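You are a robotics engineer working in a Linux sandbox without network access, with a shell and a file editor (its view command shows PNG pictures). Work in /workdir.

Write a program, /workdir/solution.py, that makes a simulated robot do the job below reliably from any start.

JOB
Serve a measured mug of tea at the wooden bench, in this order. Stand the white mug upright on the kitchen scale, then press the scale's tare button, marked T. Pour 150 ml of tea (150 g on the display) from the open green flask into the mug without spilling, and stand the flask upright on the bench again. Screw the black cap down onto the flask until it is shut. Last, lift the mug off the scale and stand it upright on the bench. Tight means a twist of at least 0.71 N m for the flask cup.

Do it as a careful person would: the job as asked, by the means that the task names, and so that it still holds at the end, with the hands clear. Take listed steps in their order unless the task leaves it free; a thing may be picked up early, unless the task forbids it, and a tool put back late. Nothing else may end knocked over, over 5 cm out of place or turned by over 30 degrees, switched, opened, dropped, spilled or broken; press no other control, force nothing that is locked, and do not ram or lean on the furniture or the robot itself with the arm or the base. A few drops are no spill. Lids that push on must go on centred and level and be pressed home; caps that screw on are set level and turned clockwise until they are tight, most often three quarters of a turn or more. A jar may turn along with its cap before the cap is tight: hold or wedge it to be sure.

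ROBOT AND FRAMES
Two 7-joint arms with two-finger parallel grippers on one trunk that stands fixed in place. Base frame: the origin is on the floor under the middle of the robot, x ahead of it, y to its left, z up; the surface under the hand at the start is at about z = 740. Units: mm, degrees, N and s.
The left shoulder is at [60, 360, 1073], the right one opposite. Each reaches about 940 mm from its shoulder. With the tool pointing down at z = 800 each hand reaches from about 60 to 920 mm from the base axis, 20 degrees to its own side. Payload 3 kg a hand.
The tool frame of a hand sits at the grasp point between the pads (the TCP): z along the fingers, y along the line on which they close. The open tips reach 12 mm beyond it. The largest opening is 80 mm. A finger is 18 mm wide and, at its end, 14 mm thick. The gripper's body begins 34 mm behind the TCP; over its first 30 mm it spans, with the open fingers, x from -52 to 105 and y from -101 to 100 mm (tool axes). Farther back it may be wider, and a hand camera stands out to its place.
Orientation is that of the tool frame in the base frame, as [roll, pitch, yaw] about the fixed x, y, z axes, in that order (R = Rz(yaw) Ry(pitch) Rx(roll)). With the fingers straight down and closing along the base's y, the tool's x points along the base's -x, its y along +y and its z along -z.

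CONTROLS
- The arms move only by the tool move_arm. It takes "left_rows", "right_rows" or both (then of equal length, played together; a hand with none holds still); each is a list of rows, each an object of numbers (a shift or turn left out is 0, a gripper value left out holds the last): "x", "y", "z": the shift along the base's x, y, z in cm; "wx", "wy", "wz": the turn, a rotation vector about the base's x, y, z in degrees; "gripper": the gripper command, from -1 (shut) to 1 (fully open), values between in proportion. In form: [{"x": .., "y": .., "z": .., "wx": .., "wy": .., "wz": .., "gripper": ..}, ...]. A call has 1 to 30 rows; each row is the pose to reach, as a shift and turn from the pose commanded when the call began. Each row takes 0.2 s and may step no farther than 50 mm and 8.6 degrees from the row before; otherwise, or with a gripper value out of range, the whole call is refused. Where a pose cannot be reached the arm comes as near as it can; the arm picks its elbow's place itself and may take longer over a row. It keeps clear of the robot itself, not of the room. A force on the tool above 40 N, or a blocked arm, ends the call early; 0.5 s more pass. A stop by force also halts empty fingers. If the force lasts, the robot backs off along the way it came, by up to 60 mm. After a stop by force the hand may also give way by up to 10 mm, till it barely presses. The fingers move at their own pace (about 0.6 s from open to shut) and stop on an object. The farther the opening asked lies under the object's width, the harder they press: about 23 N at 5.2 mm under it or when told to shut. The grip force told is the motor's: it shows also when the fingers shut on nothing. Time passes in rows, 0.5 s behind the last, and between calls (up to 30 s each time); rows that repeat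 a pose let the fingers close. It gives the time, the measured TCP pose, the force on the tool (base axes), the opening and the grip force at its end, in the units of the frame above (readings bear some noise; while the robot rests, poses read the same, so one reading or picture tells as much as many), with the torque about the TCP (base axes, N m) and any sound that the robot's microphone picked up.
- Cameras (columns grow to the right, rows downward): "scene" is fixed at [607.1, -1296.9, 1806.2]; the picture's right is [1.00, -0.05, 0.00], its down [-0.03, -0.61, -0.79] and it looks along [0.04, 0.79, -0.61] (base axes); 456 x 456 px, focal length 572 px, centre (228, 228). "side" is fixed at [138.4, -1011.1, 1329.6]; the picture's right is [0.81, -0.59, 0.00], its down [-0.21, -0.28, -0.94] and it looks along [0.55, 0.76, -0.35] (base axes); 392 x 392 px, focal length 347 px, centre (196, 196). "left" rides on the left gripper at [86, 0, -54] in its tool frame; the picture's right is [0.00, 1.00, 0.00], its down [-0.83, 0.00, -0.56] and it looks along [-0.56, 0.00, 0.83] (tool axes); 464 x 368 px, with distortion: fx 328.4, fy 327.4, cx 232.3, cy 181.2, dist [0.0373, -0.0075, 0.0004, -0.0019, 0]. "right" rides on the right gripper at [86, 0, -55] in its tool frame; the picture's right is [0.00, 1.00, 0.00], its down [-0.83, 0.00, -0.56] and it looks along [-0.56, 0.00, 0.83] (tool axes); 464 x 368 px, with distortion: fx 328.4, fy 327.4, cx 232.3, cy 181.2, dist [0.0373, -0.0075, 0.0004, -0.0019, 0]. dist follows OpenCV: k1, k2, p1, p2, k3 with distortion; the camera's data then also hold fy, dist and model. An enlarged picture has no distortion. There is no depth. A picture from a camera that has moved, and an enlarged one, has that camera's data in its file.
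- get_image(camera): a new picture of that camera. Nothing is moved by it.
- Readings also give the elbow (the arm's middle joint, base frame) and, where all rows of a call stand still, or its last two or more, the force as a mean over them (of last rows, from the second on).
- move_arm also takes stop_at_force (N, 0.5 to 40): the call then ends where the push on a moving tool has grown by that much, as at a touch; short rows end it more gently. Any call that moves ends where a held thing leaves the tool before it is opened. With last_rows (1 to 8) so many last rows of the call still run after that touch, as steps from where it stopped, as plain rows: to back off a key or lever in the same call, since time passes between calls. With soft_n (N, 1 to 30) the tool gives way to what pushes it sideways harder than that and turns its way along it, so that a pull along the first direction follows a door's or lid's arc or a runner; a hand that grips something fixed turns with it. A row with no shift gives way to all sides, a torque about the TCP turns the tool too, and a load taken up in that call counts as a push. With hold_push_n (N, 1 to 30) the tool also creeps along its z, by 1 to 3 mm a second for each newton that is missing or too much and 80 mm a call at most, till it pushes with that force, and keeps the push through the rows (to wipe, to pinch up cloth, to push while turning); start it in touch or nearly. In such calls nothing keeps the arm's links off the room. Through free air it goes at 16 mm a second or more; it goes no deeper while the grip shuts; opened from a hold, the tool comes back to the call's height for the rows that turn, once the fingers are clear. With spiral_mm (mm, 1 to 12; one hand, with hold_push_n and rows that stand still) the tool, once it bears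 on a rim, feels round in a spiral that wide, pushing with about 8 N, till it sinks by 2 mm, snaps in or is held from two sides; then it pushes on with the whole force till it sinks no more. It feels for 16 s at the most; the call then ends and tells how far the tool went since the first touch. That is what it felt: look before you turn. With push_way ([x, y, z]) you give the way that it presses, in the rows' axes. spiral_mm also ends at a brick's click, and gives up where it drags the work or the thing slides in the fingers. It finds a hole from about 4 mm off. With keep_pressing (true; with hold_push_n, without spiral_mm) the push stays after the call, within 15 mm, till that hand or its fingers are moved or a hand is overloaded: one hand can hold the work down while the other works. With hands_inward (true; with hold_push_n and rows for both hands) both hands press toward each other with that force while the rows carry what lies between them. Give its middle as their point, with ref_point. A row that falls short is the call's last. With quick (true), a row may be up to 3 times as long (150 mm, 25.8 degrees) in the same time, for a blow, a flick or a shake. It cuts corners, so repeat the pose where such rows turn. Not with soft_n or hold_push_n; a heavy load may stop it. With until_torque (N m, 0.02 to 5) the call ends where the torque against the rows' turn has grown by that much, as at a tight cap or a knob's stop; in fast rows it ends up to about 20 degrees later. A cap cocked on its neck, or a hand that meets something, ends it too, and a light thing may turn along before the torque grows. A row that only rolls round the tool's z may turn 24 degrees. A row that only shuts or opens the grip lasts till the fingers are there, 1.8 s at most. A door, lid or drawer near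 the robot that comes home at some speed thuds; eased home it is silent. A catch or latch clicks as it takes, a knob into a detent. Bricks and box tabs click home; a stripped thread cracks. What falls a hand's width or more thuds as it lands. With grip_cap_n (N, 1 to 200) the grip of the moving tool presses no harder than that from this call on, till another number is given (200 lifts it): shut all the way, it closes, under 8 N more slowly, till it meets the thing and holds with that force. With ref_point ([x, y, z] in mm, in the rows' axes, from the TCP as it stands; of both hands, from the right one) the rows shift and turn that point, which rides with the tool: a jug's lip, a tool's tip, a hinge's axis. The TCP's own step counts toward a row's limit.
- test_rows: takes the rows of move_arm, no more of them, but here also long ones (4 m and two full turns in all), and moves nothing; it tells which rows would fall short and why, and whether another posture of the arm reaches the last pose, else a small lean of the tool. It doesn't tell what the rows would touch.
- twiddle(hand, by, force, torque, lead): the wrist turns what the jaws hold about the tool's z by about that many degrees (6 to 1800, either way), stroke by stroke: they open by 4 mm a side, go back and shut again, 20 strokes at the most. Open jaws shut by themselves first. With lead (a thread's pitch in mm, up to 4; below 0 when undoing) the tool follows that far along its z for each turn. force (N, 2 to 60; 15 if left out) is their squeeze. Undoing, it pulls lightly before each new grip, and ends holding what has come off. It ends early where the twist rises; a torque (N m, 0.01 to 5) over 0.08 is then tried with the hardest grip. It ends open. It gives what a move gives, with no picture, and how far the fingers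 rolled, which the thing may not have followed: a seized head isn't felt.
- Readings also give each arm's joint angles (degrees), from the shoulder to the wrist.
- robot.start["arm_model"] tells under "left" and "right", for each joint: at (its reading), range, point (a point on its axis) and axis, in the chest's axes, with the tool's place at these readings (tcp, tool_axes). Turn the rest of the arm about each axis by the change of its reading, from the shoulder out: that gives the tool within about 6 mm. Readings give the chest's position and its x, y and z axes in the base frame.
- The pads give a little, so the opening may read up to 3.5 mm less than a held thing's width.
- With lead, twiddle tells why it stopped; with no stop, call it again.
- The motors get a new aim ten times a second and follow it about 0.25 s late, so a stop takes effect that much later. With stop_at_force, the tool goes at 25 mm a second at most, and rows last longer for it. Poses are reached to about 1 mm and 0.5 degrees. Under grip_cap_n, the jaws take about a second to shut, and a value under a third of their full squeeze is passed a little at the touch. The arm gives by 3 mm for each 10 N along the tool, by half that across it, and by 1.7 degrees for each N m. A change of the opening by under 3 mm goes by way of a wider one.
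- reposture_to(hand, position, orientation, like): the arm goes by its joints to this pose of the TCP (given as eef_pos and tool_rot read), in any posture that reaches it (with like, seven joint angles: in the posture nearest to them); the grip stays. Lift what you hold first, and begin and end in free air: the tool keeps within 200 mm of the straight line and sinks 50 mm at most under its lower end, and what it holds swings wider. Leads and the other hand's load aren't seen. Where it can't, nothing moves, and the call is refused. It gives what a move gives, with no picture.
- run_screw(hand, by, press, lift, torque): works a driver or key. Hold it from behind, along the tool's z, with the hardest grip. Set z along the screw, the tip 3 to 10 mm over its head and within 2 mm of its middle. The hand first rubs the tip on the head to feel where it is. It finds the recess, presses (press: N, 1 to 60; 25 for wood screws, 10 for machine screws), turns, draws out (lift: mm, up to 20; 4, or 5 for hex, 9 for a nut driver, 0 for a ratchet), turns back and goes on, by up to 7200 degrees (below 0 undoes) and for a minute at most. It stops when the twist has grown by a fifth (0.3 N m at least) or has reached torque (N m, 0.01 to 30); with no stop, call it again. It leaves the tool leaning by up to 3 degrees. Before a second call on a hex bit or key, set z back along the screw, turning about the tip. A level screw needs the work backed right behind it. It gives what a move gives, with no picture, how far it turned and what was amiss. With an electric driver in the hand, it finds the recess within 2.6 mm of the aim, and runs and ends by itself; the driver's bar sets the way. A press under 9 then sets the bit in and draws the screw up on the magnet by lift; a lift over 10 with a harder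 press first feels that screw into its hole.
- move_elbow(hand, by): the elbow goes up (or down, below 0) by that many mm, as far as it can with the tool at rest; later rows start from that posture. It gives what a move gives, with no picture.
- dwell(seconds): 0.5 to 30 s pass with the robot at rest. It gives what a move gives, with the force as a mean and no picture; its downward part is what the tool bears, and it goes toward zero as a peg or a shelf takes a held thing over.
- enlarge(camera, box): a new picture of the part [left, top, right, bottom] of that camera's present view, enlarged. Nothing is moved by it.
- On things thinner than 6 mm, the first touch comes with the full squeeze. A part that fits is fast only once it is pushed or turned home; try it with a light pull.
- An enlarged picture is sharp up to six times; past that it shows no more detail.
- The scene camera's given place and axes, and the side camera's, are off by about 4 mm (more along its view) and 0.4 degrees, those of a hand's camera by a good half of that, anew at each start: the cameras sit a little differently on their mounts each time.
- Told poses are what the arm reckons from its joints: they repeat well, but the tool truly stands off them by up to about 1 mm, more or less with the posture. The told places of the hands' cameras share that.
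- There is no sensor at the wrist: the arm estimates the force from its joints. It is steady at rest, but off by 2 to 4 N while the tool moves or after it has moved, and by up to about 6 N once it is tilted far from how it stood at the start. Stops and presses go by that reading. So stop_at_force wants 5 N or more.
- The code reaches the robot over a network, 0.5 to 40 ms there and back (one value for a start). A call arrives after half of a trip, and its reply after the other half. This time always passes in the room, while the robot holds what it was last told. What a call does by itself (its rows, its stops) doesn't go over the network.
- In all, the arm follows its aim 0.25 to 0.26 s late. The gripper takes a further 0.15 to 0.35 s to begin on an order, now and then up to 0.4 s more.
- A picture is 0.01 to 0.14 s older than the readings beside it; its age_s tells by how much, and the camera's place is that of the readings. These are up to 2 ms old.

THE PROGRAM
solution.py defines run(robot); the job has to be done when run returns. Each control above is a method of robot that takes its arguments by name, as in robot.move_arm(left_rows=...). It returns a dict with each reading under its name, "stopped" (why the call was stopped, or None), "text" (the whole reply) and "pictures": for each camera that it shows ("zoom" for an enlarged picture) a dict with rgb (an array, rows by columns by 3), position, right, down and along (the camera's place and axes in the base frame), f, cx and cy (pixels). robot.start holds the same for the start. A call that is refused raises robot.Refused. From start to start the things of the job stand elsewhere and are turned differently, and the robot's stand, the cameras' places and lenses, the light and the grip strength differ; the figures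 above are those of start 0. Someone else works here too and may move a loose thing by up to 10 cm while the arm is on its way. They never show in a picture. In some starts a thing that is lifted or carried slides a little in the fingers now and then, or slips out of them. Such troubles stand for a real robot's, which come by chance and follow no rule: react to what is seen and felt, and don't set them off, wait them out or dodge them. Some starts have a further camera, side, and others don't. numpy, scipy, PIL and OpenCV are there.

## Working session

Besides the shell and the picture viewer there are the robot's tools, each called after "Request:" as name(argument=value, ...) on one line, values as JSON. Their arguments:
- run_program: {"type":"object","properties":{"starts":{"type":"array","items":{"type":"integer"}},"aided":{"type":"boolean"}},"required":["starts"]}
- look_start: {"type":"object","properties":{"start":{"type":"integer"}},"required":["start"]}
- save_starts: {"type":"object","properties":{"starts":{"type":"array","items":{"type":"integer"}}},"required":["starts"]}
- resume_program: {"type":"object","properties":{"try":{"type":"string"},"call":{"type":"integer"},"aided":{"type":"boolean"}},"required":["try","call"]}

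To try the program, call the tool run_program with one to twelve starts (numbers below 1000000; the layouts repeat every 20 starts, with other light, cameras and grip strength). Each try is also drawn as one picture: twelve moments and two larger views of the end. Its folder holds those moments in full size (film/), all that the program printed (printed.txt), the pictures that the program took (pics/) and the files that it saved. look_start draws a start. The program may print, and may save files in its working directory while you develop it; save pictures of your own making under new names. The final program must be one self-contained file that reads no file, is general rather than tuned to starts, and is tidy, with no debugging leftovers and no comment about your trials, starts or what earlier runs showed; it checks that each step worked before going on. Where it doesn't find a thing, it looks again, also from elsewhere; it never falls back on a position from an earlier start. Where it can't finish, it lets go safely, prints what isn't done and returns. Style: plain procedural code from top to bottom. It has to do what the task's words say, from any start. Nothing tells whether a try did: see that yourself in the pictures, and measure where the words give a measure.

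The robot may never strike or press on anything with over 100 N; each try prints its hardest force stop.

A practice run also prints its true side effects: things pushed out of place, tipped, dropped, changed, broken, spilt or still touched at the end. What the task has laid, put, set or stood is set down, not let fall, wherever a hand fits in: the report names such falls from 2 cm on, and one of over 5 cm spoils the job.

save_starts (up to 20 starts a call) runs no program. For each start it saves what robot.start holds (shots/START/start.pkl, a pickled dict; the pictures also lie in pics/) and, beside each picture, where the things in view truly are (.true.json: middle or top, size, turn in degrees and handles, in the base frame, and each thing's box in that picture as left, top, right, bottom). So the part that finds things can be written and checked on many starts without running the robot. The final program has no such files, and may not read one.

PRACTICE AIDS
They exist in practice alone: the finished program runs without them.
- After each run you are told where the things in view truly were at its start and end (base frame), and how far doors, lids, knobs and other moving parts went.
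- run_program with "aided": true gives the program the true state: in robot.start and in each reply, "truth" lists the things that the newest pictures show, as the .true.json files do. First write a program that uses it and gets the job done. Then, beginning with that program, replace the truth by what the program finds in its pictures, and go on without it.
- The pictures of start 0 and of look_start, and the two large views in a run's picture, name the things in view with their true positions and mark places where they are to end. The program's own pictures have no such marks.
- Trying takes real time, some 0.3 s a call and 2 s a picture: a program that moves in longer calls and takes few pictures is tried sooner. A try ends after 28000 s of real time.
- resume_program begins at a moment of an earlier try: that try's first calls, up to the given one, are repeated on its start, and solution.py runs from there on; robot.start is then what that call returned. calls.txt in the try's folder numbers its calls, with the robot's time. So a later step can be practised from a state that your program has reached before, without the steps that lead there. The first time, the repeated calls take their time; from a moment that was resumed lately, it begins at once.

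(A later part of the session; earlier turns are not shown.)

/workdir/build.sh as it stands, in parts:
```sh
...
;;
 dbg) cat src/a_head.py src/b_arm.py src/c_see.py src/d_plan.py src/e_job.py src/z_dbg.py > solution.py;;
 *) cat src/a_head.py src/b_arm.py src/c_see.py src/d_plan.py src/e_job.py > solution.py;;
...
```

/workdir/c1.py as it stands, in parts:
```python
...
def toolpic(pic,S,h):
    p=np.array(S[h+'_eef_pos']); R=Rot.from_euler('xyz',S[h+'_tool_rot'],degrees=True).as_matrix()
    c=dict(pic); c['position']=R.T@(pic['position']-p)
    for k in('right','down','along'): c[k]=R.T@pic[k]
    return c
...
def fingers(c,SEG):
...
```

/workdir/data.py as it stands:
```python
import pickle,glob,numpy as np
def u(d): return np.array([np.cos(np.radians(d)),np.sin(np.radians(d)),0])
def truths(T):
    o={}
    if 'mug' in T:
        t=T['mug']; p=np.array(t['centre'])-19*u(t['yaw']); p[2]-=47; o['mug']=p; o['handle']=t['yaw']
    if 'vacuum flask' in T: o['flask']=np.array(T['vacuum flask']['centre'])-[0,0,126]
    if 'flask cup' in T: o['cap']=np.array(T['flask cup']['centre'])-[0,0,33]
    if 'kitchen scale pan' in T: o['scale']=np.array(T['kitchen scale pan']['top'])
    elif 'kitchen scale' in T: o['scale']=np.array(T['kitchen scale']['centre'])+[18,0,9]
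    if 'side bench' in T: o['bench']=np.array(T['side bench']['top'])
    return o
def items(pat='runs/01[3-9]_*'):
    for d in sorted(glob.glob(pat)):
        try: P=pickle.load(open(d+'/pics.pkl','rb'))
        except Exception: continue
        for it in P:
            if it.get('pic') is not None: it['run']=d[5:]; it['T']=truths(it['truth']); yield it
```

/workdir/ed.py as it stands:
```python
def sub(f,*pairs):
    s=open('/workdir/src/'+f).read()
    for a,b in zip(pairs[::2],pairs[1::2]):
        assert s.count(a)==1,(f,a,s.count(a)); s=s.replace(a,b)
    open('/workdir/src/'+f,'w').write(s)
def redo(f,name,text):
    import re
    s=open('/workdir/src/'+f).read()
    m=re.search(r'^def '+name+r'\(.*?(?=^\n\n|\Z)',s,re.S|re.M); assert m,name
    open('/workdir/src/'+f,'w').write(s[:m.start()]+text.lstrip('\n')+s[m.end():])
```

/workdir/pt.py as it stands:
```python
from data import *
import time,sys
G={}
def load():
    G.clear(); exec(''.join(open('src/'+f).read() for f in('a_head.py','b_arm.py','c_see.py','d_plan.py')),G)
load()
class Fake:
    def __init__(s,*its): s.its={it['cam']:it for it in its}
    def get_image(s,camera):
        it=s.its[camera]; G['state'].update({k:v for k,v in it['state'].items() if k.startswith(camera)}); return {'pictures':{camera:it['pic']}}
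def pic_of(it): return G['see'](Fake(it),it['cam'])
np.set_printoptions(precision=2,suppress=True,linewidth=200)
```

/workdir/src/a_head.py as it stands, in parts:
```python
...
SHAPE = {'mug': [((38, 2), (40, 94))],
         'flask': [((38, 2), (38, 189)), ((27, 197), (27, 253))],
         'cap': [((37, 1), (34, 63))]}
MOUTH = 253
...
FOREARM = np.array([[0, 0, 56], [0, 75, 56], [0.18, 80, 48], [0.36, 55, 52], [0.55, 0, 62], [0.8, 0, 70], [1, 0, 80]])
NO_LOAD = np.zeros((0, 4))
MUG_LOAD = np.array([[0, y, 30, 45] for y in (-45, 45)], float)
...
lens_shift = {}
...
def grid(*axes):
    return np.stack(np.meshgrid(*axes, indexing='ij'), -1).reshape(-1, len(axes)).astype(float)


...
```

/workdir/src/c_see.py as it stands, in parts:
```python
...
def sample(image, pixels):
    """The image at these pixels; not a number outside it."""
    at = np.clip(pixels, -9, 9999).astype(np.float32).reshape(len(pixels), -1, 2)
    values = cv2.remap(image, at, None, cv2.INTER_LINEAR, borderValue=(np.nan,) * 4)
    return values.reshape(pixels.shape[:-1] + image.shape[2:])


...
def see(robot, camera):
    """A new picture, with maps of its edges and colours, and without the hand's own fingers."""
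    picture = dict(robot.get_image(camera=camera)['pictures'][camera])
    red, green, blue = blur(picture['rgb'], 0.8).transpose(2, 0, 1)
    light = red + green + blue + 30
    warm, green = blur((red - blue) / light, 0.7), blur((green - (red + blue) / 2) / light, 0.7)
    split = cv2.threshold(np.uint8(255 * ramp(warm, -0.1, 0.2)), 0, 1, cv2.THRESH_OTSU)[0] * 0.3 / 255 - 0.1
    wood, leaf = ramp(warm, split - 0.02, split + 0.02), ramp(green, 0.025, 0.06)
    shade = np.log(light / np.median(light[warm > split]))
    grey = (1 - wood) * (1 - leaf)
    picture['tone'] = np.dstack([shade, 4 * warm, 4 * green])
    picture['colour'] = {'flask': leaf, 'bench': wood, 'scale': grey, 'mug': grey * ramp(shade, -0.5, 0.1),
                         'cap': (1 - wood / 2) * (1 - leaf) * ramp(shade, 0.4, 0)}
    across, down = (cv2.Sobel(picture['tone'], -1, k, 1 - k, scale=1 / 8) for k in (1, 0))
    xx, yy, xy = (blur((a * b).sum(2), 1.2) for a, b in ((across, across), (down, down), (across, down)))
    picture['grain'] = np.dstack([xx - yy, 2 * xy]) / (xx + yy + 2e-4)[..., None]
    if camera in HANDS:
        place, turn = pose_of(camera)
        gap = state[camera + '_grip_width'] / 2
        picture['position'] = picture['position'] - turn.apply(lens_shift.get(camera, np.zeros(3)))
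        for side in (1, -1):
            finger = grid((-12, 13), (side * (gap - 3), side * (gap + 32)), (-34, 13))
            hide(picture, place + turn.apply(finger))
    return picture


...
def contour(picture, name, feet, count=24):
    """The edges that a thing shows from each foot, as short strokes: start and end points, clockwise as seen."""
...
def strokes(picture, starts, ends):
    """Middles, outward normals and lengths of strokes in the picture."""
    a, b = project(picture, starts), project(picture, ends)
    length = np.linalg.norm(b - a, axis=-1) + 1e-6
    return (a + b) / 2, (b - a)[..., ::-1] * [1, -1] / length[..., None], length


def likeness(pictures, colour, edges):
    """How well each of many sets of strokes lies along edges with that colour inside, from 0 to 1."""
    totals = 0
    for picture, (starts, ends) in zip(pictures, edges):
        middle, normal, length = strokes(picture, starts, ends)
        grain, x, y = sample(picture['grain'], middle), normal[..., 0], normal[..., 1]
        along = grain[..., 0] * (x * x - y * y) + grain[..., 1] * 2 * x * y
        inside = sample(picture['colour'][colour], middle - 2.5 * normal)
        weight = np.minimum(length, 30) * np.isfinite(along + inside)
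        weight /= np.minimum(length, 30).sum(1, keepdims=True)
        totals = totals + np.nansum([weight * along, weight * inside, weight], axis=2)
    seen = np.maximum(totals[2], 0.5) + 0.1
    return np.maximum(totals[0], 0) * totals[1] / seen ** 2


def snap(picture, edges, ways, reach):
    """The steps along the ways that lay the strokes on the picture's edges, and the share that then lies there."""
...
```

```bash
cd /workdir && python - <<'P'
from ed import *
sub('a_head.py',"NO_LOAD = ","""# Edges of the white strip on an open finger, in the tool frame.
FINGER_EDGES = np.array([[[11.2, 48, -5.4], [11.2, 48, 6.1]], [[-3.8, 47, -7.4], [9.2, 47, -7.4]]])
NO_LOAD = """)
sub('c_see.py',"""        picture['position'] = picture['position'] - turn.apply(lens_shift.get(camera, np.zeros(3)))
""","""        if camera not in lens_shift:
            lens_shift[camera] = find_lens_shift(picture, place, turn)
        picture['position'] = picture['position'] - turn.apply(lens_shift[camera])
""")
open('src/c_see.py','a').write('''

def find_lens_shift(picture, place, turn):
    """How far the open fingers appear from where they are, which tells how the camera sits on its mount."""
    lines = [place + turn.apply(np.linspace(a, b, 16)[::side] * [1, side, 1]) for a, b in FINGER_EDGES for side in (1, -1)]
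    starts, ends = np.vstack([line[:-1] for line in lines]), np.vstack([line[1:] for line in lines])
    shifts = grid(*[range(-7, 8)] * 3)[:, None]
    middle, normal, _ = strokes(picture, starts + shifts, ends + shifts)
    step = sample(picture['tone'], middle + 1.5 * normal) - sample(picture['tone'], middle - 1.5 * normal)
    shift = shifts[np.nansum(np.sqrt(np.maximum(step[..., 0], 0)), 1).argmax(), 0]
    for reach in (4, 2.5):
        shift = shift + snap(picture, (starts + shift, ends + shift), np.eye(3), reach)[0]
    return turn.inv().apply(shift)
''')
P
cat > t2.py <<'P'
from pt import *
import c1
from scipy.spatial.transform import Rotation as R
out=[]
for s in range(20):
    S=pickle.load(open(f'shots/{s}/start.pkl','rb'))
    for h in('left','right'):
        G['lens_shift'].clear(); p=pic_of(dict(cam=h,pic=S['pictures'][h],state={k:v for k,v in S.items()}))
        SEG=np.array([[[9,48,-4],[9,48,7.5]],[[7,47,-6],[-6,47,-6]]])+[2.16,0,-1.42]
        old=c1.fingers(c1.toolpic(S['pictures'][h],S,h),SEG)[0]
        out.append(np.r_[G['lens_shift'][h],G['lens_shift'][h]-old])
out=np.array(out); print(out.mean(0),out.std(0),abs(out).max(0))
P
python t2.py
```

```text
[-3.63  0.72  2.81 -3.47  0.74  2.69] [2.1  6.51 2.89 2.52 7.37 2.6 ] [ 7.68  7.66  8.55  8.24 10.45  7.61]
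```

```bash
cd /workdir && cat > t3.py <<'P'
from pt import *
S=pickle.load(open(f'shots/0/start.pkl','rb')); h='left'
G['lens_shift'][h]=np.zeros(3); p=pic_of(dict(cam=h,pic=S['pictures'][h],state=S)); place,turn=G['pose_of'](h)
for a,b in G['FINGER_EDGES']:
    for side in(1,-1):
        l=place+turn.apply(np.linspace(a,b,2)[::side]*[1,side,1]); print(side,G['strokes'](p,l[:1],l[1:]))
P
python t3.py
```

```text
1 (array([[413.95, 298.81]]), array([[-0.88,  0.48]]), array([43.43]))
-1 (array([[ 44.02, 299.38]]), array([[0.87, 0.49]]), array([44.06]))
1 (array([[413.81, 344.27]]), array([[-0.88, -0.48]]), array([32.08]))
-1 (array([[ 43.94, 345.05]]), array([[ 0.87, -0.49]]), array([32.36]))
```

```bash
cd /workdir && python - <<'P'
from ed import *
sub('a_head.py',"[[[11.2, 48, -5.4], [11.2, 48, 6.1]], [[-3.8, 47, -7.4], [9.2, 47, -7.4]]]","[[[11.2, 48, 6.1], [11.2, 48, -5.4]], [[9.2, 47, -7.4], [-3.8, 47, -7.4]]]")
P
python t2.py
```

```text
[-0.34 -0.01  0.18 -0.18  0.01  0.06] [2.13 1.46 2.55 0.03 0.01 0.03] [7.45 3.24 5.22 0.25 0.04 0.12]
```

```bash
cd /workdir && python - <<'P'
from ed import *
sub('a_head.py',"""         'flask': [((38, 2), (38, 189)), ((27, 197), (27, 253))],
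""","""         'flask': [((38, 2), (38, 189))],
         'neck': [((27, 197), (27, 252))],
""")
sub('c_see.py',"{'flask': leaf, 'bench': wood,","{'flask': leaf, 'neck': leaf, 'bench': wood,")
open('src/c_see.py','a').write('''

def locate(picture, name, expected, ways=np.eye(3)[:2]):
    """The foot of a thing that stands near the expected place, or None."""
    feet = expected + grid(*[np.arange(-21, 22, 1.5)] * 2, [0])
    scores = likeness([picture], name, [contour(picture, name, feet)])
    foot = feet[scores.argmax()]
    for reach in (6, 3, 3):
        step, share = snap(picture, contour(picture, name, foot[None], 72), ways, reach)
        foot = foot + step
    return foot, scores.max(), share
''')
P
cat > t4.py <<'P'
from pt import *
import collections, cv2
from PIL import Image
W=G['world']; out=collections.defaultdict(list); run=None; ims=collections.defaultdict(list); k=0
rng=np.random.default_rng(0)
for it in items(sys.argv[1] if len(sys.argv)>1 else 'runs/013_*'):
    if it['kind']!='get_image' or it['cam']=='scene': continue
    if it['run']!=run: run=it['run']; G['lens_shift'].clear(); k=0
    if it['cam'] not in G['lens_shift']: pic_of(it)
    w=it['where']
    if not w.endswith('confirm'): continue
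    n='mug' if 'carry_mug' in w or w=='pour/confirm' else 'scale' if 'tare' in w else 'flask' if 'flask/confirm' in w and w!='close_flask/confirm' else None
    if n is None: n=('neck','cap')[k%2]; k+=1
    W.update(it['world']); p=pic_of(it); T=it['T'].get('flask' if n=='neck' else n)
    if T is None: print('no truth',run,w,n); continue
    f,s,q=G['locate'](p,n,T+np.r_[rng.uniform(-8,8,2),0]); e=f-T
    u_=G['toward'](G['bearing'](T-p['position'])); v=np.cross([0,0,1],u_)
    _,s2,q2=np.max([(0,)+G['locate'](p,n,T+45*G['toward'](a))[1:] for a in(0.,90.,180.,270.)],0)
    out[w,n].append([e@u_,e@v,s,q,s2,q2])
    im=p['rgb'].copy(); m,_,_=G['strokes'](p,*[x[0] for x in G['contour'](p,n,f[None],72)])
    for x,y in m: cv2.circle(im,(int(round(x)),int(round(y))),0,(255,0,0),-1)
    ims[n].append(im)
for k,v in out.items(): print(k,len(v)); v=np.array(v); print('  mean',v.mean(0),'sd',v.std(0)[:2],'\n  min',v.min(0),'max',v.max(0))
pickle.dump(dict(ims),open('pics/ims.pkl','wb'))
P
python t4.py
```

```text
('mug_on_scale/carry_mug/confirm', 'mug') 13
  mean [1.47 0.4  0.68 0.67 0.17 0.31] sd [1.89 1.07] 
  min [-1.47 -1.    0.49  0.54  0.1   0.23] max [6.44 1.97 0.79 0.88 0.26 0.4 ]
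('tare/confirm', 'scale') 6
  mean [-1.49  0.61  0.68  0.87  0.39  0.66] sd [0.98 0.8 ] 
  min [-3.02 -0.47  0.67  0.8   0.34  0.61] max [-0.18  1.85  0.72  0.9   0.44  0.73]
('pour/grip_flask/confirm', 'flask') 12
  mean [ 2.18 -0.15  0.44  0.62  0.28  0.45] sd [4.25 1.58] 
  min [-1.41 -3.28  0.36  0.48  0.22  0.37] max [12.16  3.87  0.53  0.7   0.36  0.55]
('pour/confirm', 'mug') 6
  mean [4.63 0.74 0.63 0.76 0.13 0.44] sd [1.52 1.29] 
  min [ 2.33 -1.15  0.61  0.66  0.09  0.34] max [6.64 2.19 0.65 0.89 0.17 0.62]
('pour/stand_flask/confirm', 'flask') 6
  mean [ 0.14 -0.11  0.46  0.63  0.3   0.47] sd [0.36 0.52] 
  min [-0.36 -0.75  0.41  0.61  0.28  0.42] max [0.7  0.71 0.5  0.64 0.33 0.57]
('close_flask/grip_flask/confirm', 'flask') 12
  mean [0.25 0.39 0.58 0.96 0.39 0.66] sd [1.05 1.47] 
  min [-1.17 -1.63  0.4   0.88  0.33  0.55] max [2.4  2.97 0.67 0.98 0.47 0.75]
('close_flask/confirm', 'neck') 6
  mean [0.18 1.15 0.55 0.77 0.3  0.59] sd [0.76 0.47] 
  min [-0.99  0.24  0.51  0.71  0.2   0.58] max [1.17 1.72 0.6  0.86 0.36 0.6 ]
('close_flask/confirm', 'cap') 6
  mean [-1.08  0.47  0.62  0.74  0.16  0.26] sd [0.44 0.46] 
  min [-1.9  -0.42  0.59  0.65  0.14  0.23] max [-0.41  0.99  0.64  0.86  0.16  0.33]
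('mug_on_bench/carry_mug/confirm', 'mug') 12
  mean [1.38 0.08 0.69 0.66 0.18 0.3 ] sd [1.04 1.62] 
  min [-0.72 -3.66  0.61  0.4   0.09  0.24] max [3.43 1.85 0.74 0.85 0.23 0.34]
```

```bash
cd /workdir && cat > v.py <<'P'
import pickle,sys,numpy as np,cv2
from PIL import Image
I=pickle.load(open('pics/ims.pkl','rb')); cols=int(sys.argv[1]); ims=[]
for a in sys.argv[2:]:
    n,_,ks=a.partition(':'); ims+=[I[n][int(k)] for k in ks.split(',')] if ks else I[n]
while len(ims)%cols: ims.append(0*ims[0])
Image.fromarray(np.vstack([np.hstack(ims[i:i+cols]) for i in range(0,len(ims),cols)])).save('pics/m.png')
P
python v.py 4 flask:0,1,3,5,6,10,11,15 mug:0,1,2,3,5,6,7,8
```

```text
(no output)
```

View /workdir/pics/m.png

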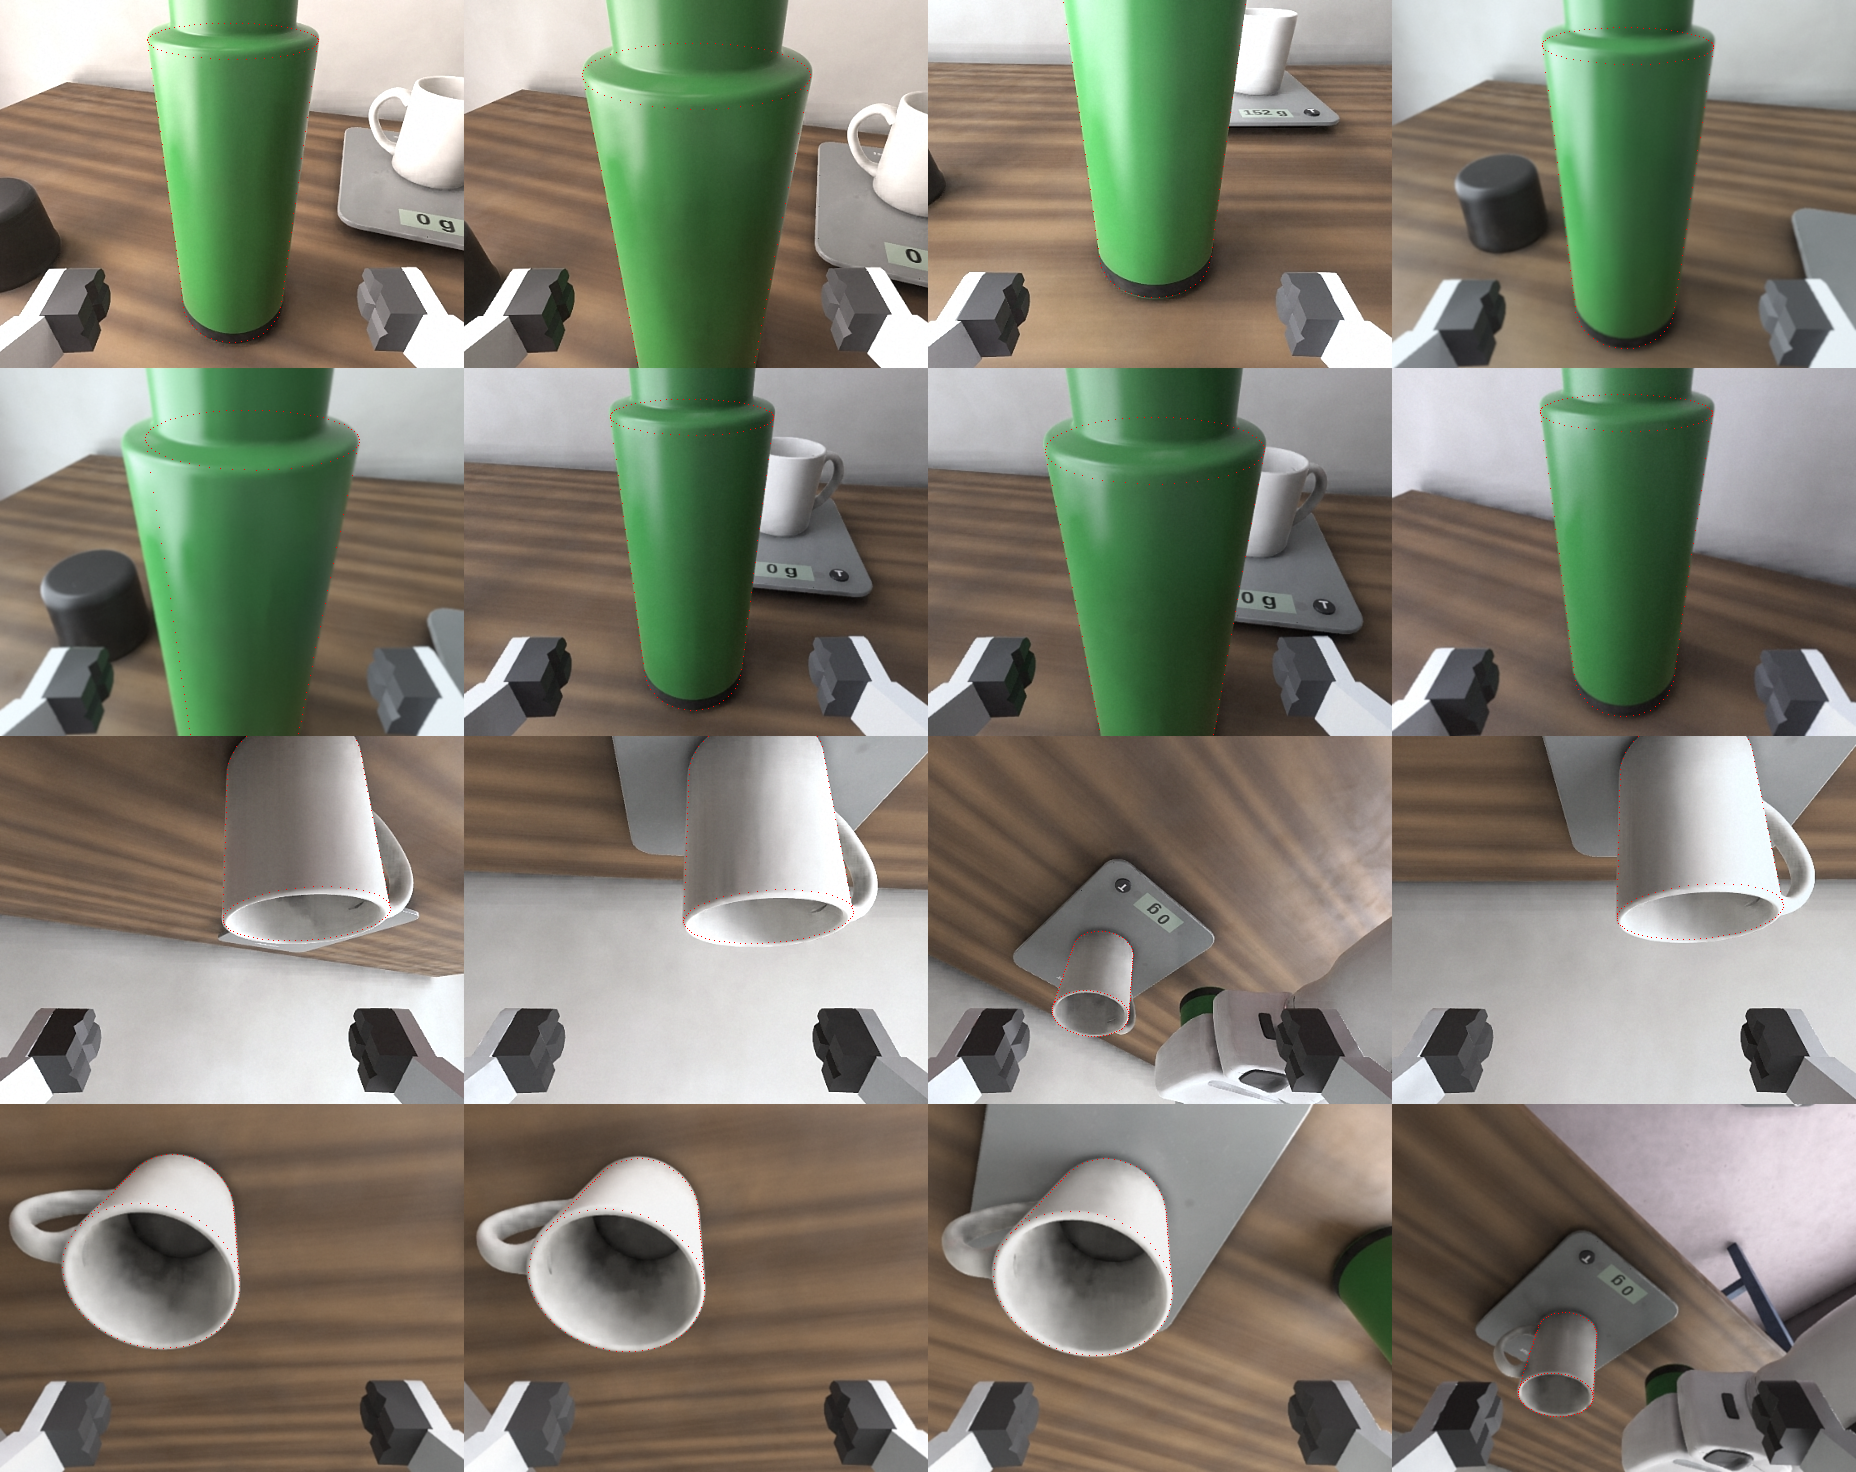

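```bash
cd /workdir && python - <<'P'
from ed import *
sub('c_see.py',"""        inside = sample(picture['colour'][colour], middle - 2.5 * normal)
""","""        inside = sample(picture['colour'][colour], middle - 2.5 * normal)
        if colour == 'flask':
            inside -= 0.7 * sample(picture['colour'][colour], middle + 3.5 * normal)
""","(xx + yy + 2e-4)","(xx + yy + 4e-4)")
sub('a_head.py',"((38, 2), (38, 189))","((38, 2), (38, 190))")
P
sed -i 's/    out\[w,n\].append(\[e@u_,e@v,s,q,s2,q2\])/    out[w,n].append([e@u_,e@v,s,q,s2,q2])\n    if len(sys.argv)>2 and n in sys.argv[2:]: print(run,len(ims[n]),w,np.array(out[w,n][-1]),G["lens_shift"][it["cam"]])/' t4.py; python t4.py 'runs/013_*' flask
```

```text
013_start21 0 pour/grip_flask/confirm [ 0.43 -0.61  0.4   0.68  0.12  0.42] [0.41 0.13 2.77]
013_start21 1 pour/grip_flask/confirm [-0.29 -0.66  0.27  0.64  0.11  0.5 ] [0.41 0.13 2.77]
013_start21 2 pour/stand_flask/confirm [ 0.37 -0.76  0.35  0.66  0.13  0.39] [0.41 0.13 2.77]
013_start21 3 close_flask/grip_flask/confirm [-0.33  0.07  0.46  0.94  0.22  0.74] [ 0.9  -2.01  1.41]
013_start21 4 close_flask/grip_flask/confirm [-0.82 -0.03  0.38  0.98  0.18  0.55] [ 0.9  -2.01  1.41]
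013_start22 5 pour/grip_flask/confirm [0.24 0.59 0.33 0.67 0.14 0.47] [-0.67  3.19 -0.86]
013_start22 6 pour/grip_flask/confirm [-0.33  1.02  0.21  0.59  0.13  0.43] [-0.67  3.19 -0.86]
013_start22 7 pour/stand_flask/confirm [0.09 0.34 0.27 0.64 0.15 0.52] [-0.67  3.19 -0.86]
013_start22 8 close_flask/grip_flask/confirm [ 2.5  -0.79  0.48  0.98  0.22  0.72] [-1.45  0.63 -0.08]
013_start22 9 close_flask/grip_flask/confirm [ 0.69 -1.23  0.34  0.97  0.2   0.62] [-1.45  0.63 -0.08]
013_start23 10 pour/grip_flask/confirm [ 0.96 -0.62  0.36  0.68  0.14  0.45] [-3.22 -2.54  5.15]
013_start23 11 pour/grip_flask/confirm [ 0.15 -0.75  0.25  0.63  0.11  0.43] [-3.22 -2.54  5.15]
013_start23 12 pour/stand_flask/confirm [-0.2  -0.68  0.32  0.65  0.13  0.41] [-3.22 -2.54  5.15]
013_start23 13 close_flask/grip_flask/confirm [-1.09  1.7   0.45  0.95  0.21  0.67] [0.79 2.64 2.04]
013_start23 14 close_flask/grip_flask/confirm [-1.11  1.02  0.37  0.96  0.19  0.68] [0.79 2.64 2.04]
013_start24 15 pour/grip_flask/confirm [0.95 0.69 0.33 0.67 0.12 0.43] [-0.16  1.34 -1.66]
013_start24 16 pour/grip_flask/confirm [0.13 0.81 0.21 0.61 0.1  0.41] [-0.16  1.34 -1.66]
013_start24 17 pour/stand_flask/confirm [0.67 0.73 0.31 0.63 0.12 0.46] [-0.16  1.34 -1.66]
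013_start24 18 close_flask/grip_flask/confirm [ 0.14 -1.1   0.44  0.94  0.21  0.67] [ 1.09  0.93 -4.34]
013_start24 19 close_flask/grip_flask/confirm [-0.19 -1.59  0.34  0.97  0.17  0.53] [ 1.09  0.93 -4.34]
013_start27 20 pour/grip_flask/confirm [ 0.76 -0.14  0.32  0.69  0.14  0.52] [-1.06  1.07  3.73]
013_start27 21 pour/grip_flask/confirm [-0.57 -0.03  0.23  0.65  0.11  0.51] [-1.06  1.07  3.73]
013_start27 22 pour/stand_flask/confirm [-0.22 -0.13  0.29  0.62  0.14  0.53] [-1.06  1.07  3.73]
013_start27 23 close_flask/grip_flask/confirm [-0.19 -0.1   0.5   0.93  0.25  0.74] [-2.12  1.65 -1.1 ]
013_start27 24 close_flask/grip_flask/confirm [-1.12 -0.06  0.33  0.95  0.21  0.68] [-2.12  1.65 -1.1 ]
013_start28 25 pour/grip_flask/confirm [-0.71 -0.85  0.39  0.69  0.11  0.38] [-3.23  0.97  2.87]
013_start28 26 pour/grip_flask/confirm [-1.35 -0.69  0.28  0.6   0.11  0.34] [-3.23  0.97  2.87]
013_start28 27 pour/stand_flask/confirm [ 0.11 -0.16  0.37  0.65  0.13  0.44] [-3.23  0.97  2.87]
013_start28 28 close_flask/grip_flask/confirm [0.9  2.94 0.53 0.97 0.22 0.73] [-0.76 -0.01  1.55]
013_start28 29 close_flask/grip_flask/confirm [0.36 2.91 0.37 0.97 0.2  0.57] [-0.76 -0.01  1.55]
('mug_on_scale/carry_mug/confirm', 'mug') 13
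  mean [1.62 0.25 0.65 0.67 0.15 0.3 ] sd [1.75 1.06] 
  min [-0.91 -1.5   0.47  0.53  0.08  0.22] max [6.44 1.97 0.76 0.88 0.24 0.4 ]
('tare/confirm', 'scale') 6
  mean [-1.5   0.61  0.68  0.87  0.37  0.66] sd [0.99 0.8 ] 
  min [-3.05 -0.47  0.66  0.8   0.32  0.61] max [-0.18  1.85  0.71  0.9   0.43  0.74]
('pour/grip_flask/confirm', 'flask') 12
  mean [ 0.03 -0.1   0.3   0.65  0.12  0.44] sd [0.68 0.67] 
  min [-1.35 -0.85  0.21  0.59  0.1   0.34] max [0.96 1.02 0.4  0.69 0.14 0.52]
('pour/confirm', 'mug') 6
  mean [4.63 0.74 0.62 0.76 0.12 0.44] sd [1.52 1.29] 
  min [ 2.33 -1.15  0.58  0.66  0.09  0.34] max [6.64 2.19 0.63 0.89 0.14 0.62]
('pour/stand_flask/confirm', 'flask') 6
  mean [ 0.14 -0.11  0.32  0.64  0.13  0.46] sd [0.31 0.52] 
  min [-0.22 -0.76  0.27  0.62  0.12  0.39] max [0.67 0.73 0.37 0.66 0.15 0.53]
('close_flask/grip_flask/confirm', 'flask') 12
  mean [-0.02  0.31  0.41  0.96  0.21  0.66] sd [1.01 1.47] 
  min [-1.12 -1.59  0.33  0.93  0.17  0.53] max [2.5  2.94 0.53 0.98 0.25 0.74]
('close_flask/confirm', 'neck') 6
  mean [0.18 1.15 0.53 0.77 0.29 0.59] sd [0.76 0.47] 
  min [-0.99  0.24  0.49  0.71  0.19  0.58] max [1.17 1.72 0.57 0.86 0.35 0.6 ]
('close_flask/confirm', 'cap') 6
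  mean [-1.08  0.47  0.6   0.74  0.13  0.26] sd [0.44 0.46] 
  min [-1.9  -0.42  0.57  0.65  0.12  0.23] max [-0.41  0.99  0.62  0.86  0.14  0.32]
('mug_on_bench/carry_mug/confirm', 'mug') 12
  mean [1.26 0.04 0.66 0.66 0.16 0.3 ] sd [1.14 1.59] 
  min [-0.72 -3.66  0.56  0.4   0.08  0.24] max [3.43 1.85 0.72 0.85 0.21 0.34]
```

```bash
cd /workdir && cat > t5.py <<'P'
from pt import *
W=G['world']; run=None
for it in items('runs/013_*'):
    if it['kind']!='get_image' or it['cam']=='scene': continue
    if it['run']!=run: run=it['run']; G['lens_shift'].clear(); k=0
    if it['cam'] not in G['lens_shift']: pic_of(it)
    w=it['where']; h=it['cam']
    if not (w=='pour/stand_flask/confirm' or (w=='close_flask' and h=='right') or 'grip_flask' in w): continue
    W.update(it['world']); p=pic_of(it); T=it['T']['flask']
    f,s,q=G['locate'](p,'flask',T); pl,R=G['pose_of'](h)
    print(run,w[:22].ljust(22),h[0],'truth',T[:2],'seen-in-tool',R.inv().apply(f*[1,1,0]+[0,0,pl[2]]-pl)[1:],'truth-in-tool',R.inv().apply(T*[1,1,0]+[0,0,pl[2]]-pl)[1:],it['truth']['vacuum flask']['yaw'])
P
python t5.py
```

```text
013_start21 pour/grip_flask/confir l truth [688. 105.] seen-in-tool [  0.3  104.76] truth-in-tool [ -0.27 104.17] 50.0
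013_start21 pour/grip_flask/confir l truth [688. 105.] seen-in-tool [ 0.22 59.54] truth-in-tool [-0.44 59.8 ] 50.0
013_start21 pour/stand_flask/confi l truth [601.  81.] seen-in-tool [ 0.21 86.69] truth-in-tool [-0.58 86.39] 39.0
013_start21 close_flask/grip_flask r truth [601.  81.] seen-in-tool [ -1.01 104.08] truth-in-tool [ -0.94 104.4 ] 39.0
013_start21 close_flask/grip_flask r truth [601.  81.] seen-in-tool [ 0.61 59.52] truth-in-tool [ 0.56 60.31] 39.0
013_start21 close_flask            r truth [599.  82.] seen-in-tool [ 0.1  81.96] truth-in-tool [-0.02 82.6 ] 51.0
013_start22 pour/grip_flask/confir l truth [563. 118.] seen-in-tool [ -1.83 105.63] truth-in-tool [ -1.26 105.33] 141.0
013_start22 pour/grip_flask/confir l truth [563. 118.] seen-in-tool [-0.79 59.35] truth-in-tool [ 0.24 59.66] 141.0
013_start22 pour/stand_flask/confi l truth [539.  81.] seen-in-tool [-1.95 84.69] truth-in-tool [-1.62 84.61] 146.0
013_start22 close_flask/grip_flask r truth [539.  81.] seen-in-tool [  0.56 107.12] truth-in-tool [ -0.24 104.61] 146.0
013_start22 close_flask/grip_flask r truth [539.  81.] seen-in-tool [ 0.52 60.22] truth-in-tool [-0.71 59.49] 146.0
013_start22 close_flask            r truth [539.  81.] seen-in-tool [ 0.28 85.45] truth-in-tool [-0.08 84.29] 157.0
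013_start23 pour/grip_flask/confir l truth [689. -26.] seen-in-tool [  0.57 105.73] truth-in-tool [ -0.04 104.75] -163.0
013_start23 pour/grip_flask/confir l truth [689. -26.] seen-in-tool [ 0.93 60.34] truth-in-tool [ 0.21 60.18] -163.0
013_start23 pour/stand_flask/confi l truth [600.  39.] seen-in-tool [ 1.11 85.49] truth-in-tool [ 0.43 85.69] -167.0
013_start23 close_flask/grip_flask r truth [600.  39.] seen-in-tool [ -1.82 103.93] truth-in-tool [ -0.09 105.  ] -167.0
013_start23 close_flask/grip_flask r truth [600.  39.] seen-in-tool [-1.13 59.15] truth-in-tool [-0.09 60.22] -167.0
013_start23 close_flask            r truth [598.  39.] seen-in-tool [-1.19 81.97] truth-in-tool [-0.02 83.06] -150.0
013_start24 pour/grip_flask/confir l truth [910. 166.] seen-in-tool [ -1.05 106.39] truth-in-tool [ -0.34 105.4 ] -107.0
013_start24 pour/grip_flask/confir l truth [910. 166.] seen-in-tool [-1.11 60.56] truth-in-tool [-0.28 60.45] -107.0
013_start24 pour/stand_flask/confi l truth [600.  80.] seen-in-tool [-1.08 85.25] truth-in-tool [-0.36 84.57] -122.0
013_start24 close_flask/grip_flask r truth [600.  80.] seen-in-tool [  1.31 104.96] truth-in-tool [  0.2  104.71] -122.0
013_start24 close_flask/grip_flask r truth [600.  80.] seen-in-tool [ 1.72 60.16] truth-in-tool [ 0.15 60.41] -122.0
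013_start24 close_flask            r truth [602.  82.] seen-in-tool [-0.66 86.17] truth-in-tool [-2.31 86.48] -115.0
013_start27 pour/grip_flask/confir l truth [574. 157.] seen-in-tool [  0.04 106.74] truth-in-tool [ -0.1 105.9] -19.0
013_start27 pour/grip_flask/confir l truth [574. 157.] seen-in-tool [-0.37 58.7 ] truth-in-tool [-0.41 59.26] -19.0
013_start27 pour/stand_flask/confi l truth [540. 160.] seen-in-tool [-0.25 84.59] truth-in-tool [-0.39 84.94] -10.0
013_start27 close_flask/grip_flask r truth [540. 160.] seen-in-tool [ -1.47 104.42] truth-in-tool [ -1.58 104.6 ] -10.0
013_start27 close_flask/grip_flask r truth [540. 160.] seen-in-tool [ 0.64 58.71] truth-in-tool [ 0.6  59.81] -10.0
013_start27 close_flask            r truth [539. 160.] seen-in-tool [-1.13 82.71] truth-in-tool [-0.86 83.41] 6.0
013_start28 pour/grip_flask/confir l truth [794.  78.] seen-in-tool [  1.71 104.73] truth-in-tool [  0.88 105.4 ] -103.0
013_start28 pour/grip_flask/confir l truth [794.  78.] seen-in-tool [ 0.17 58.55] truth-in-tool [-0.52 59.93] -103.0
013_start28 pour/stand_flask/confi l truth [560.  80.] seen-in-tool [-0.05 85.29] truth-in-tool [-0.19 85.25] -111.0
013_start28 close_flask/grip_flask r truth [560.  80.] seen-in-tool [ -1.97 105.56] truth-in-tool [  0.94 104.61] -111.0
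013_start28 close_flask/grip_flask r truth [560.  80.] seen-in-tool [-3.06 60.03] truth-in-tool [-0.14 59.62] -111.0
013_start28 close_flask            r truth [559.  82.] seen-in-tool [-5.03 85.25] truth-in-tool [-1.74 84.37] -115.0
```

```bash
cd /workdir && cat > t6.py <<'P'
from pt import *
import cv2
from PIL import Image
ims=[]
for pat in('runs/013_start28','runs/013_start24','runs/013_start23'):
  for it in items(pat):
    if it['kind']!='get_image' or it['cam']!='right': continue
    G['lens_shift'].clear(); p=pic_of(it); print(it['run'],it['where'][:30].ljust(30),G['lens_shift']['right'],it['state']['right_grip_width'])
    if it['where'] in('first_look/survey','close_flask'):
        im=cv2.resize(p['rgb'],None,fx=3,fy=3,interpolation=cv2.INTER_CUBIC); pl,R=G['pose_of']('right')
        for a,b in G['FINGER_EDGES']:
            for s in(1,-1):
                for x,y in G['project'](p,pl+R.apply(np.linspace(a,b,8)*[1,s,1])): cv2.circle(im,(int(x*3+1.5),int(y*3+1.5)),1,(255,0,0),-1)
        ims.append(im[780:])
Image.fromarray(np.vstack(ims[:4])).save('pics/m.png')
P
python t6.py | awk 'NR<=15||NR%4==0'; grep -n "close_flask/grip_flask" runs/013_start28/log.txt | tail -5
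```

```text
013_start28 first_look/survey              [-0.76 -0.01  1.55] 80.1
013_start28 mug_on_scale/carry_mug/confirm [-0.46 -0.31  1.46] 80.1
013_start28 mug_on_scale/carry_mug/confirm [-2.1  -0.44  1.53] 79.6
013_start28 tare/confirm                   [-2.05 -0.76  1.69] 79.6
013_start28 pour/survey                    [-1.74 -0.6   1.93] 79.4
013_start28 pour/confirm                   [-2.37 -0.43  1.28] 79.4
013_start28 pour                           [-2.28 -0.43  1.47] 79.4
013_start28 close_flask/survey             [-1.54 -0.38  1.83] 79.4
013_start28 close_flask/grip_flask/confirm [-0.57 -2.22  2.39] 79.4
013_start28 close_flask/grip_flask/confirm [-0.92 -2.27  2.18] 79.4
013_start28 close_flask                    [-0.41 -2.27  2.17] 80.1
013_start28 mug_on_bench/survey            [-1.32 -0.14  1.32] 80.1
013_start28 mug_on_bench/carry_mug/confirm [-1.52 -0.57  1.36] 80.1
013_start28 mug_on_bench/carry_mug/confirm [-1.48 -0.13  1.32] 80.1
013_start24 first_look/survey              [ 1.09  0.93 -4.34] 80.1
013_start24 mug_on_scale/carry_mug/confirm [ 2.27  1.08 -4.61] 80.1
013_start24 pour/confirm                   [ 1.63  1.07 -4.52] 79.8
013_start24 close_flask/grip_flask/confirm [ 1.86  2.27 -4.09] 79.8
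013_start24 mug_on_bench/carry_mug/confirm [ 1.25  0.79 -4.81] 79.8
013_start23 tare/confirm                   [0.04 2.91 1.6 ] 79.9
013_start23 close_flask/survey             [0.67 2.12 1.77] 79.9
013_start23 mug_on_bench/survey            [0.54 2.64 1.68] 79.9
192:190 150s close_flask/grip_flask/move r p=500,78,825 F=-2,0,-2 w=79.4 q=73,44,-13,119,-115,74,-13
193:191 pic right close_flask/grip_flask/confirm
194:192 150s close_flask/grip_flask/move r p=510,78,825 F=-1,2,-1 w=79.4 q=72,44,-13,118,-115,73,-13
195:193 153s close_flask/grip_flask/take r p=554,80,825 F=-1,1,-2 w=79.4 q=69,47,-14,112,-118,70,-13
196:194 154s close_flask/grip_flask/take/grip r p=554,80,826 F=-1,-1,2 w=74.5 q=69,47,-15,112,-118,70,-14
```

View /workdir/pics/m.png

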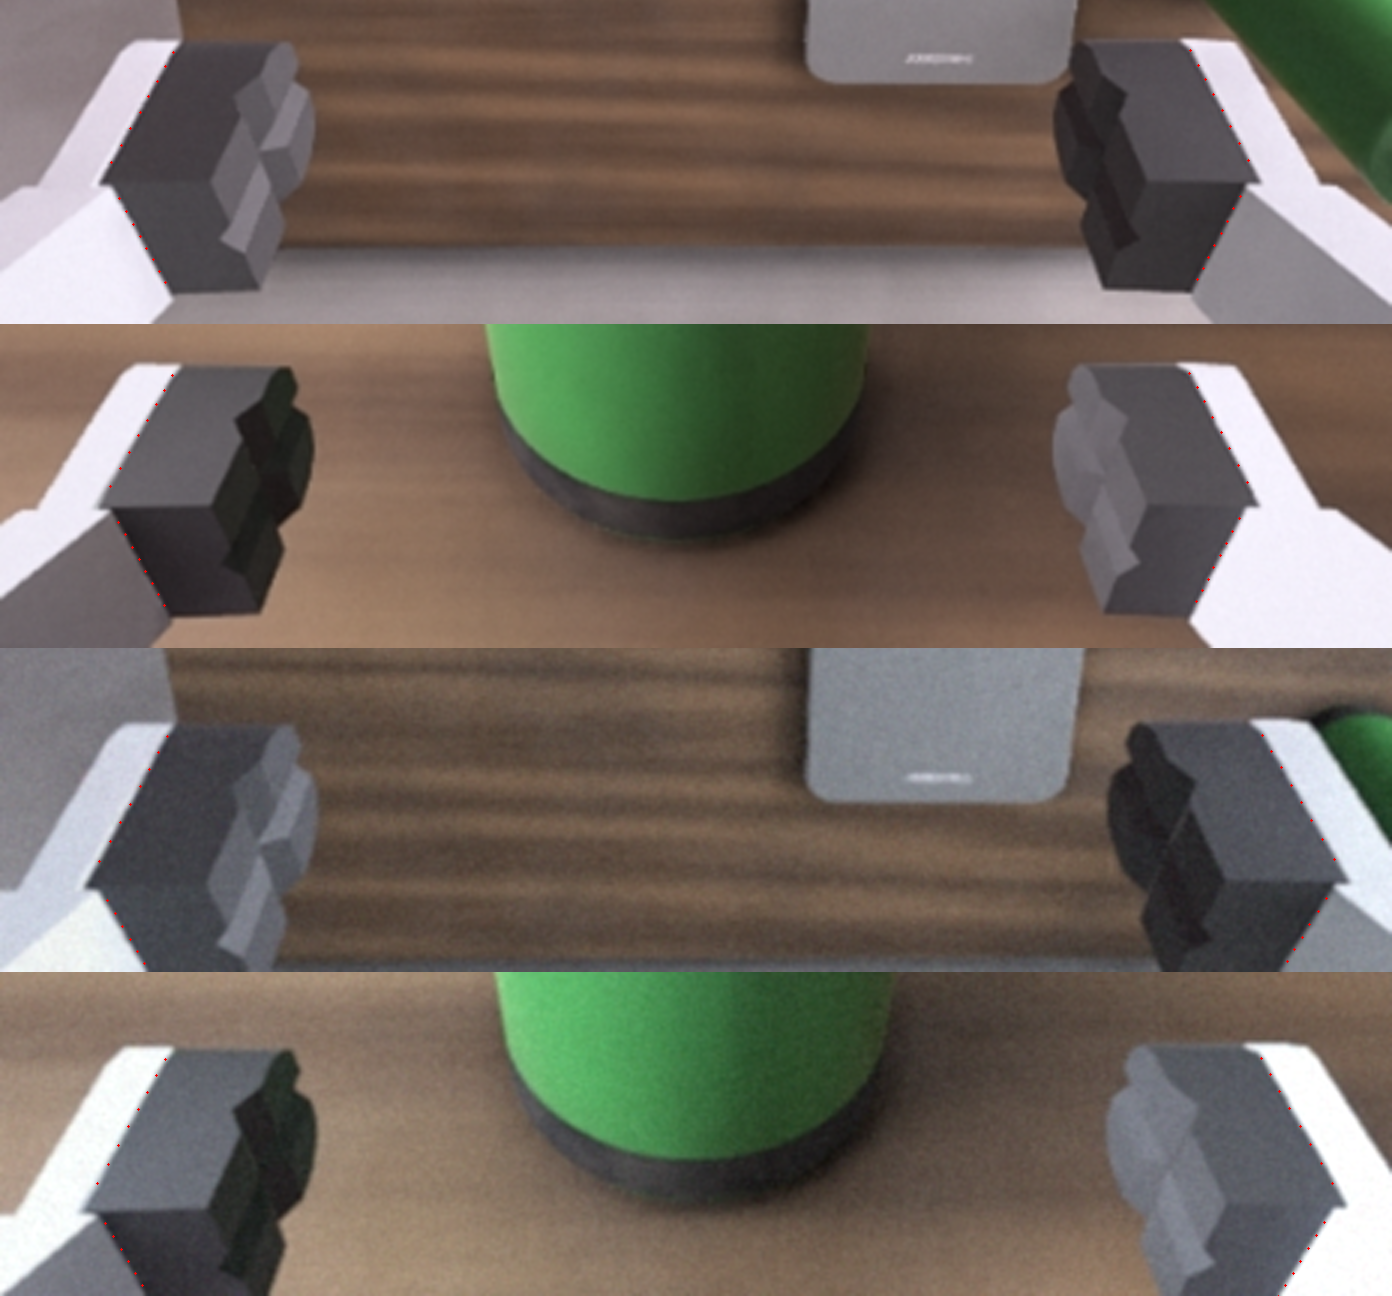

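```bash
cd /workdir && python - <<'P'
from pt import *
from scipy.spatial.transform import Rotation as Ro
for pat in('runs/013_start28','runs/013_start21'):
  for it in items(pat):
    if it['kind']!='get_image' or it['cam']!='right': continue
    s=it['state']; p=it['pic']; R=Ro.from_euler('xyz',s['right_tool_rot'],degrees=True).inv()
    A=Ro.from_matrix(R.apply(np.array([p['right'],p['down'],p['along']])).T)
    if it['where']=='first_look/survey': A0=A
    print(it['where'][:30].ljust(30),R.apply(p['position']-s['right_eef_pos']),(A*A0.inv()).as_rotvec(degrees=True),s['right_tool_rot'])
P
ls runs/013_start28/pics | head -5; cat runs/013_start28/pics/$(ls runs/013_start28/pics | grep json | head -1) | head -c 600
```

```text
first_look/survey              [ 85.86   1.12 -54.91] [0. 0. 0.] [-180.0, -15.7, -179.9]
mug_on_scale/carry_mug/confirm [ 86.16   0.79 -54.95] [-0.04 -0.03 -0.  ] [179.7, -0.3, 149.2]
mug_on_scale/carry_mug/confirm [ 84.93   0.7  -55.06] [-0.06 -0.08  0.03] [-180.0, -0.3, -145.8]
tare/confirm                   [ 84.94   0.38 -54.92] [ 0.02 -0.06 -0.03] [180.0, 4.3, -135.3]
pour/survey                    [ 85.34   0.62 -54.91] [-0.05  0.03  0.07] [-179.9, -16.0, -179.9]
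pour/confirm                   [ 84.76   0.78 -55.44] [-0.02 -0.06  0.05] [179.9, 3.8, -135.2]
pour                           [ 84.83   0.77 -55.3 ] [-0.02 -0.03  0.02] [179.9, 3.9, -135.3]
close_flask/survey             [ 85.67   0.73 -54.84] [ 0.01 -0.08 -0.03] [179.8, -15.8, -179.8]
close_flask/grip_flask/confirm [ 86.5   -0.82 -54.3 ] [-0.02 -0.09  0.11] [-143.8, -90.0, -34.7]
close_flask/grip_flask/confirm [ 86.22  -0.95 -54.43] [ 0.03 -0.14  0.02] [152.8, -89.9, 28.7]
close_flask                    [ 86.14  -0.81 -54.29] [ 0.02 -0.04  0.12] [-107.4, -89.8, -71.2]
mug_on_bench/survey            [ 85.33   0.99 -55.1 ] [ 0.02 -0.02 -0.02] [-179.9, -16.1, 179.9]
mug_on_bench/carry_mug/confirm [ 85.26   0.62 -55.  ] [-0.04 -0.1   0.06] [179.9, -0.2, -161.0]
mug_on_bench/carry_mug/confirm [ 85.19   1.06 -55.09] [-0.05 -0.03  0.07] [179.8, 0.2, -176.8]
first_look/survey              [ 86.82  -0.   -54.87] [0. 0. 0.] [180.0, -16.1, 180.0]
mug_on_scale/carry_mug/confirm [ 86.17   0.81 -55.33] [-0.03 -0.04  0.07] [179.9, 36.4, -149.6]
mug_on_scale/carry_mug/confirm [ 86.33   0.14 -55.73] [-0.   -0.05  0.09] [-179.9, 36.3, -175.0]
tare/confirm                   [ 86.45   1.08 -55.31] [-0.02 -0.05  0.14] [-180.0, 3.9, -134.9]
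pour/survey                    [ 87.03  -0.18 -54.88] [ 0.01 -0.04  0.  ] [179.9, -15.8, -179.9]
pour/confirm                   [ 86.1    0.91 -54.9 ] [ 0.03 -0.08 -0.01] [-179.8, 4.1, -135.2]
pour                           [ 86.35   0.88 -55.18] [-0.06 -0.08  0.09] [-179.7, 4.2, -135.2]
close_flask/survey             [ 86.81  -0.19 -54.59] [-0.05 -0.01  0.04] [179.7, -16.0, -179.9]
close_flask/grip_flask/confirm [ 86.5   -0.02 -55.73] [ 0.1  -0.06  0.08] [90.8, -89.6, 88.3]
close_flask/grip_flask/confirm [ 85.91   0.02 -55.6 ] [ 0.07 -0.11  0.12] [-169.2, -89.8, -11.6]
close_flask                    [ 86.4   -0.11 -55.9 ] [-0.06 -0.04  0.19] [-95.2, -90.0, -85.3]
mug_on_bench/survey            [ 86.92   0.04 -54.85] [0.01 0.01 0.04] [-179.9, -16.1, -179.8]
mug_on_bench/carry_mug/confirm [ 86.16  -0.02 -56.15] [-0.1  -0.03  0.04] [179.6, 36.1, 179.6]
mug_on_bench/carry_mug/confirm [ 86.23   0.17 -55.43] [-0.01 -0.04  0.1 ] [-179.7, 36.2, -173.4]
000_left.json
000_left.png
000_right.json
000_right.png
000_scene.json
{"position": [592.6, 166.5, 1182.8], "right": [0.0009, 1.0, 0.004], "down": [0.8274, -0.003, 0.5617], "along": [0.5617, 0.0028, -0.8273], "f": 328.4, "cx": 232.3, "cy": 181.2, "fy": 327.4, "dist": [0.0373, -0.0075, 0.0004, -0.0019, 0], "model": "radial", "age_s": 0.023}
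```

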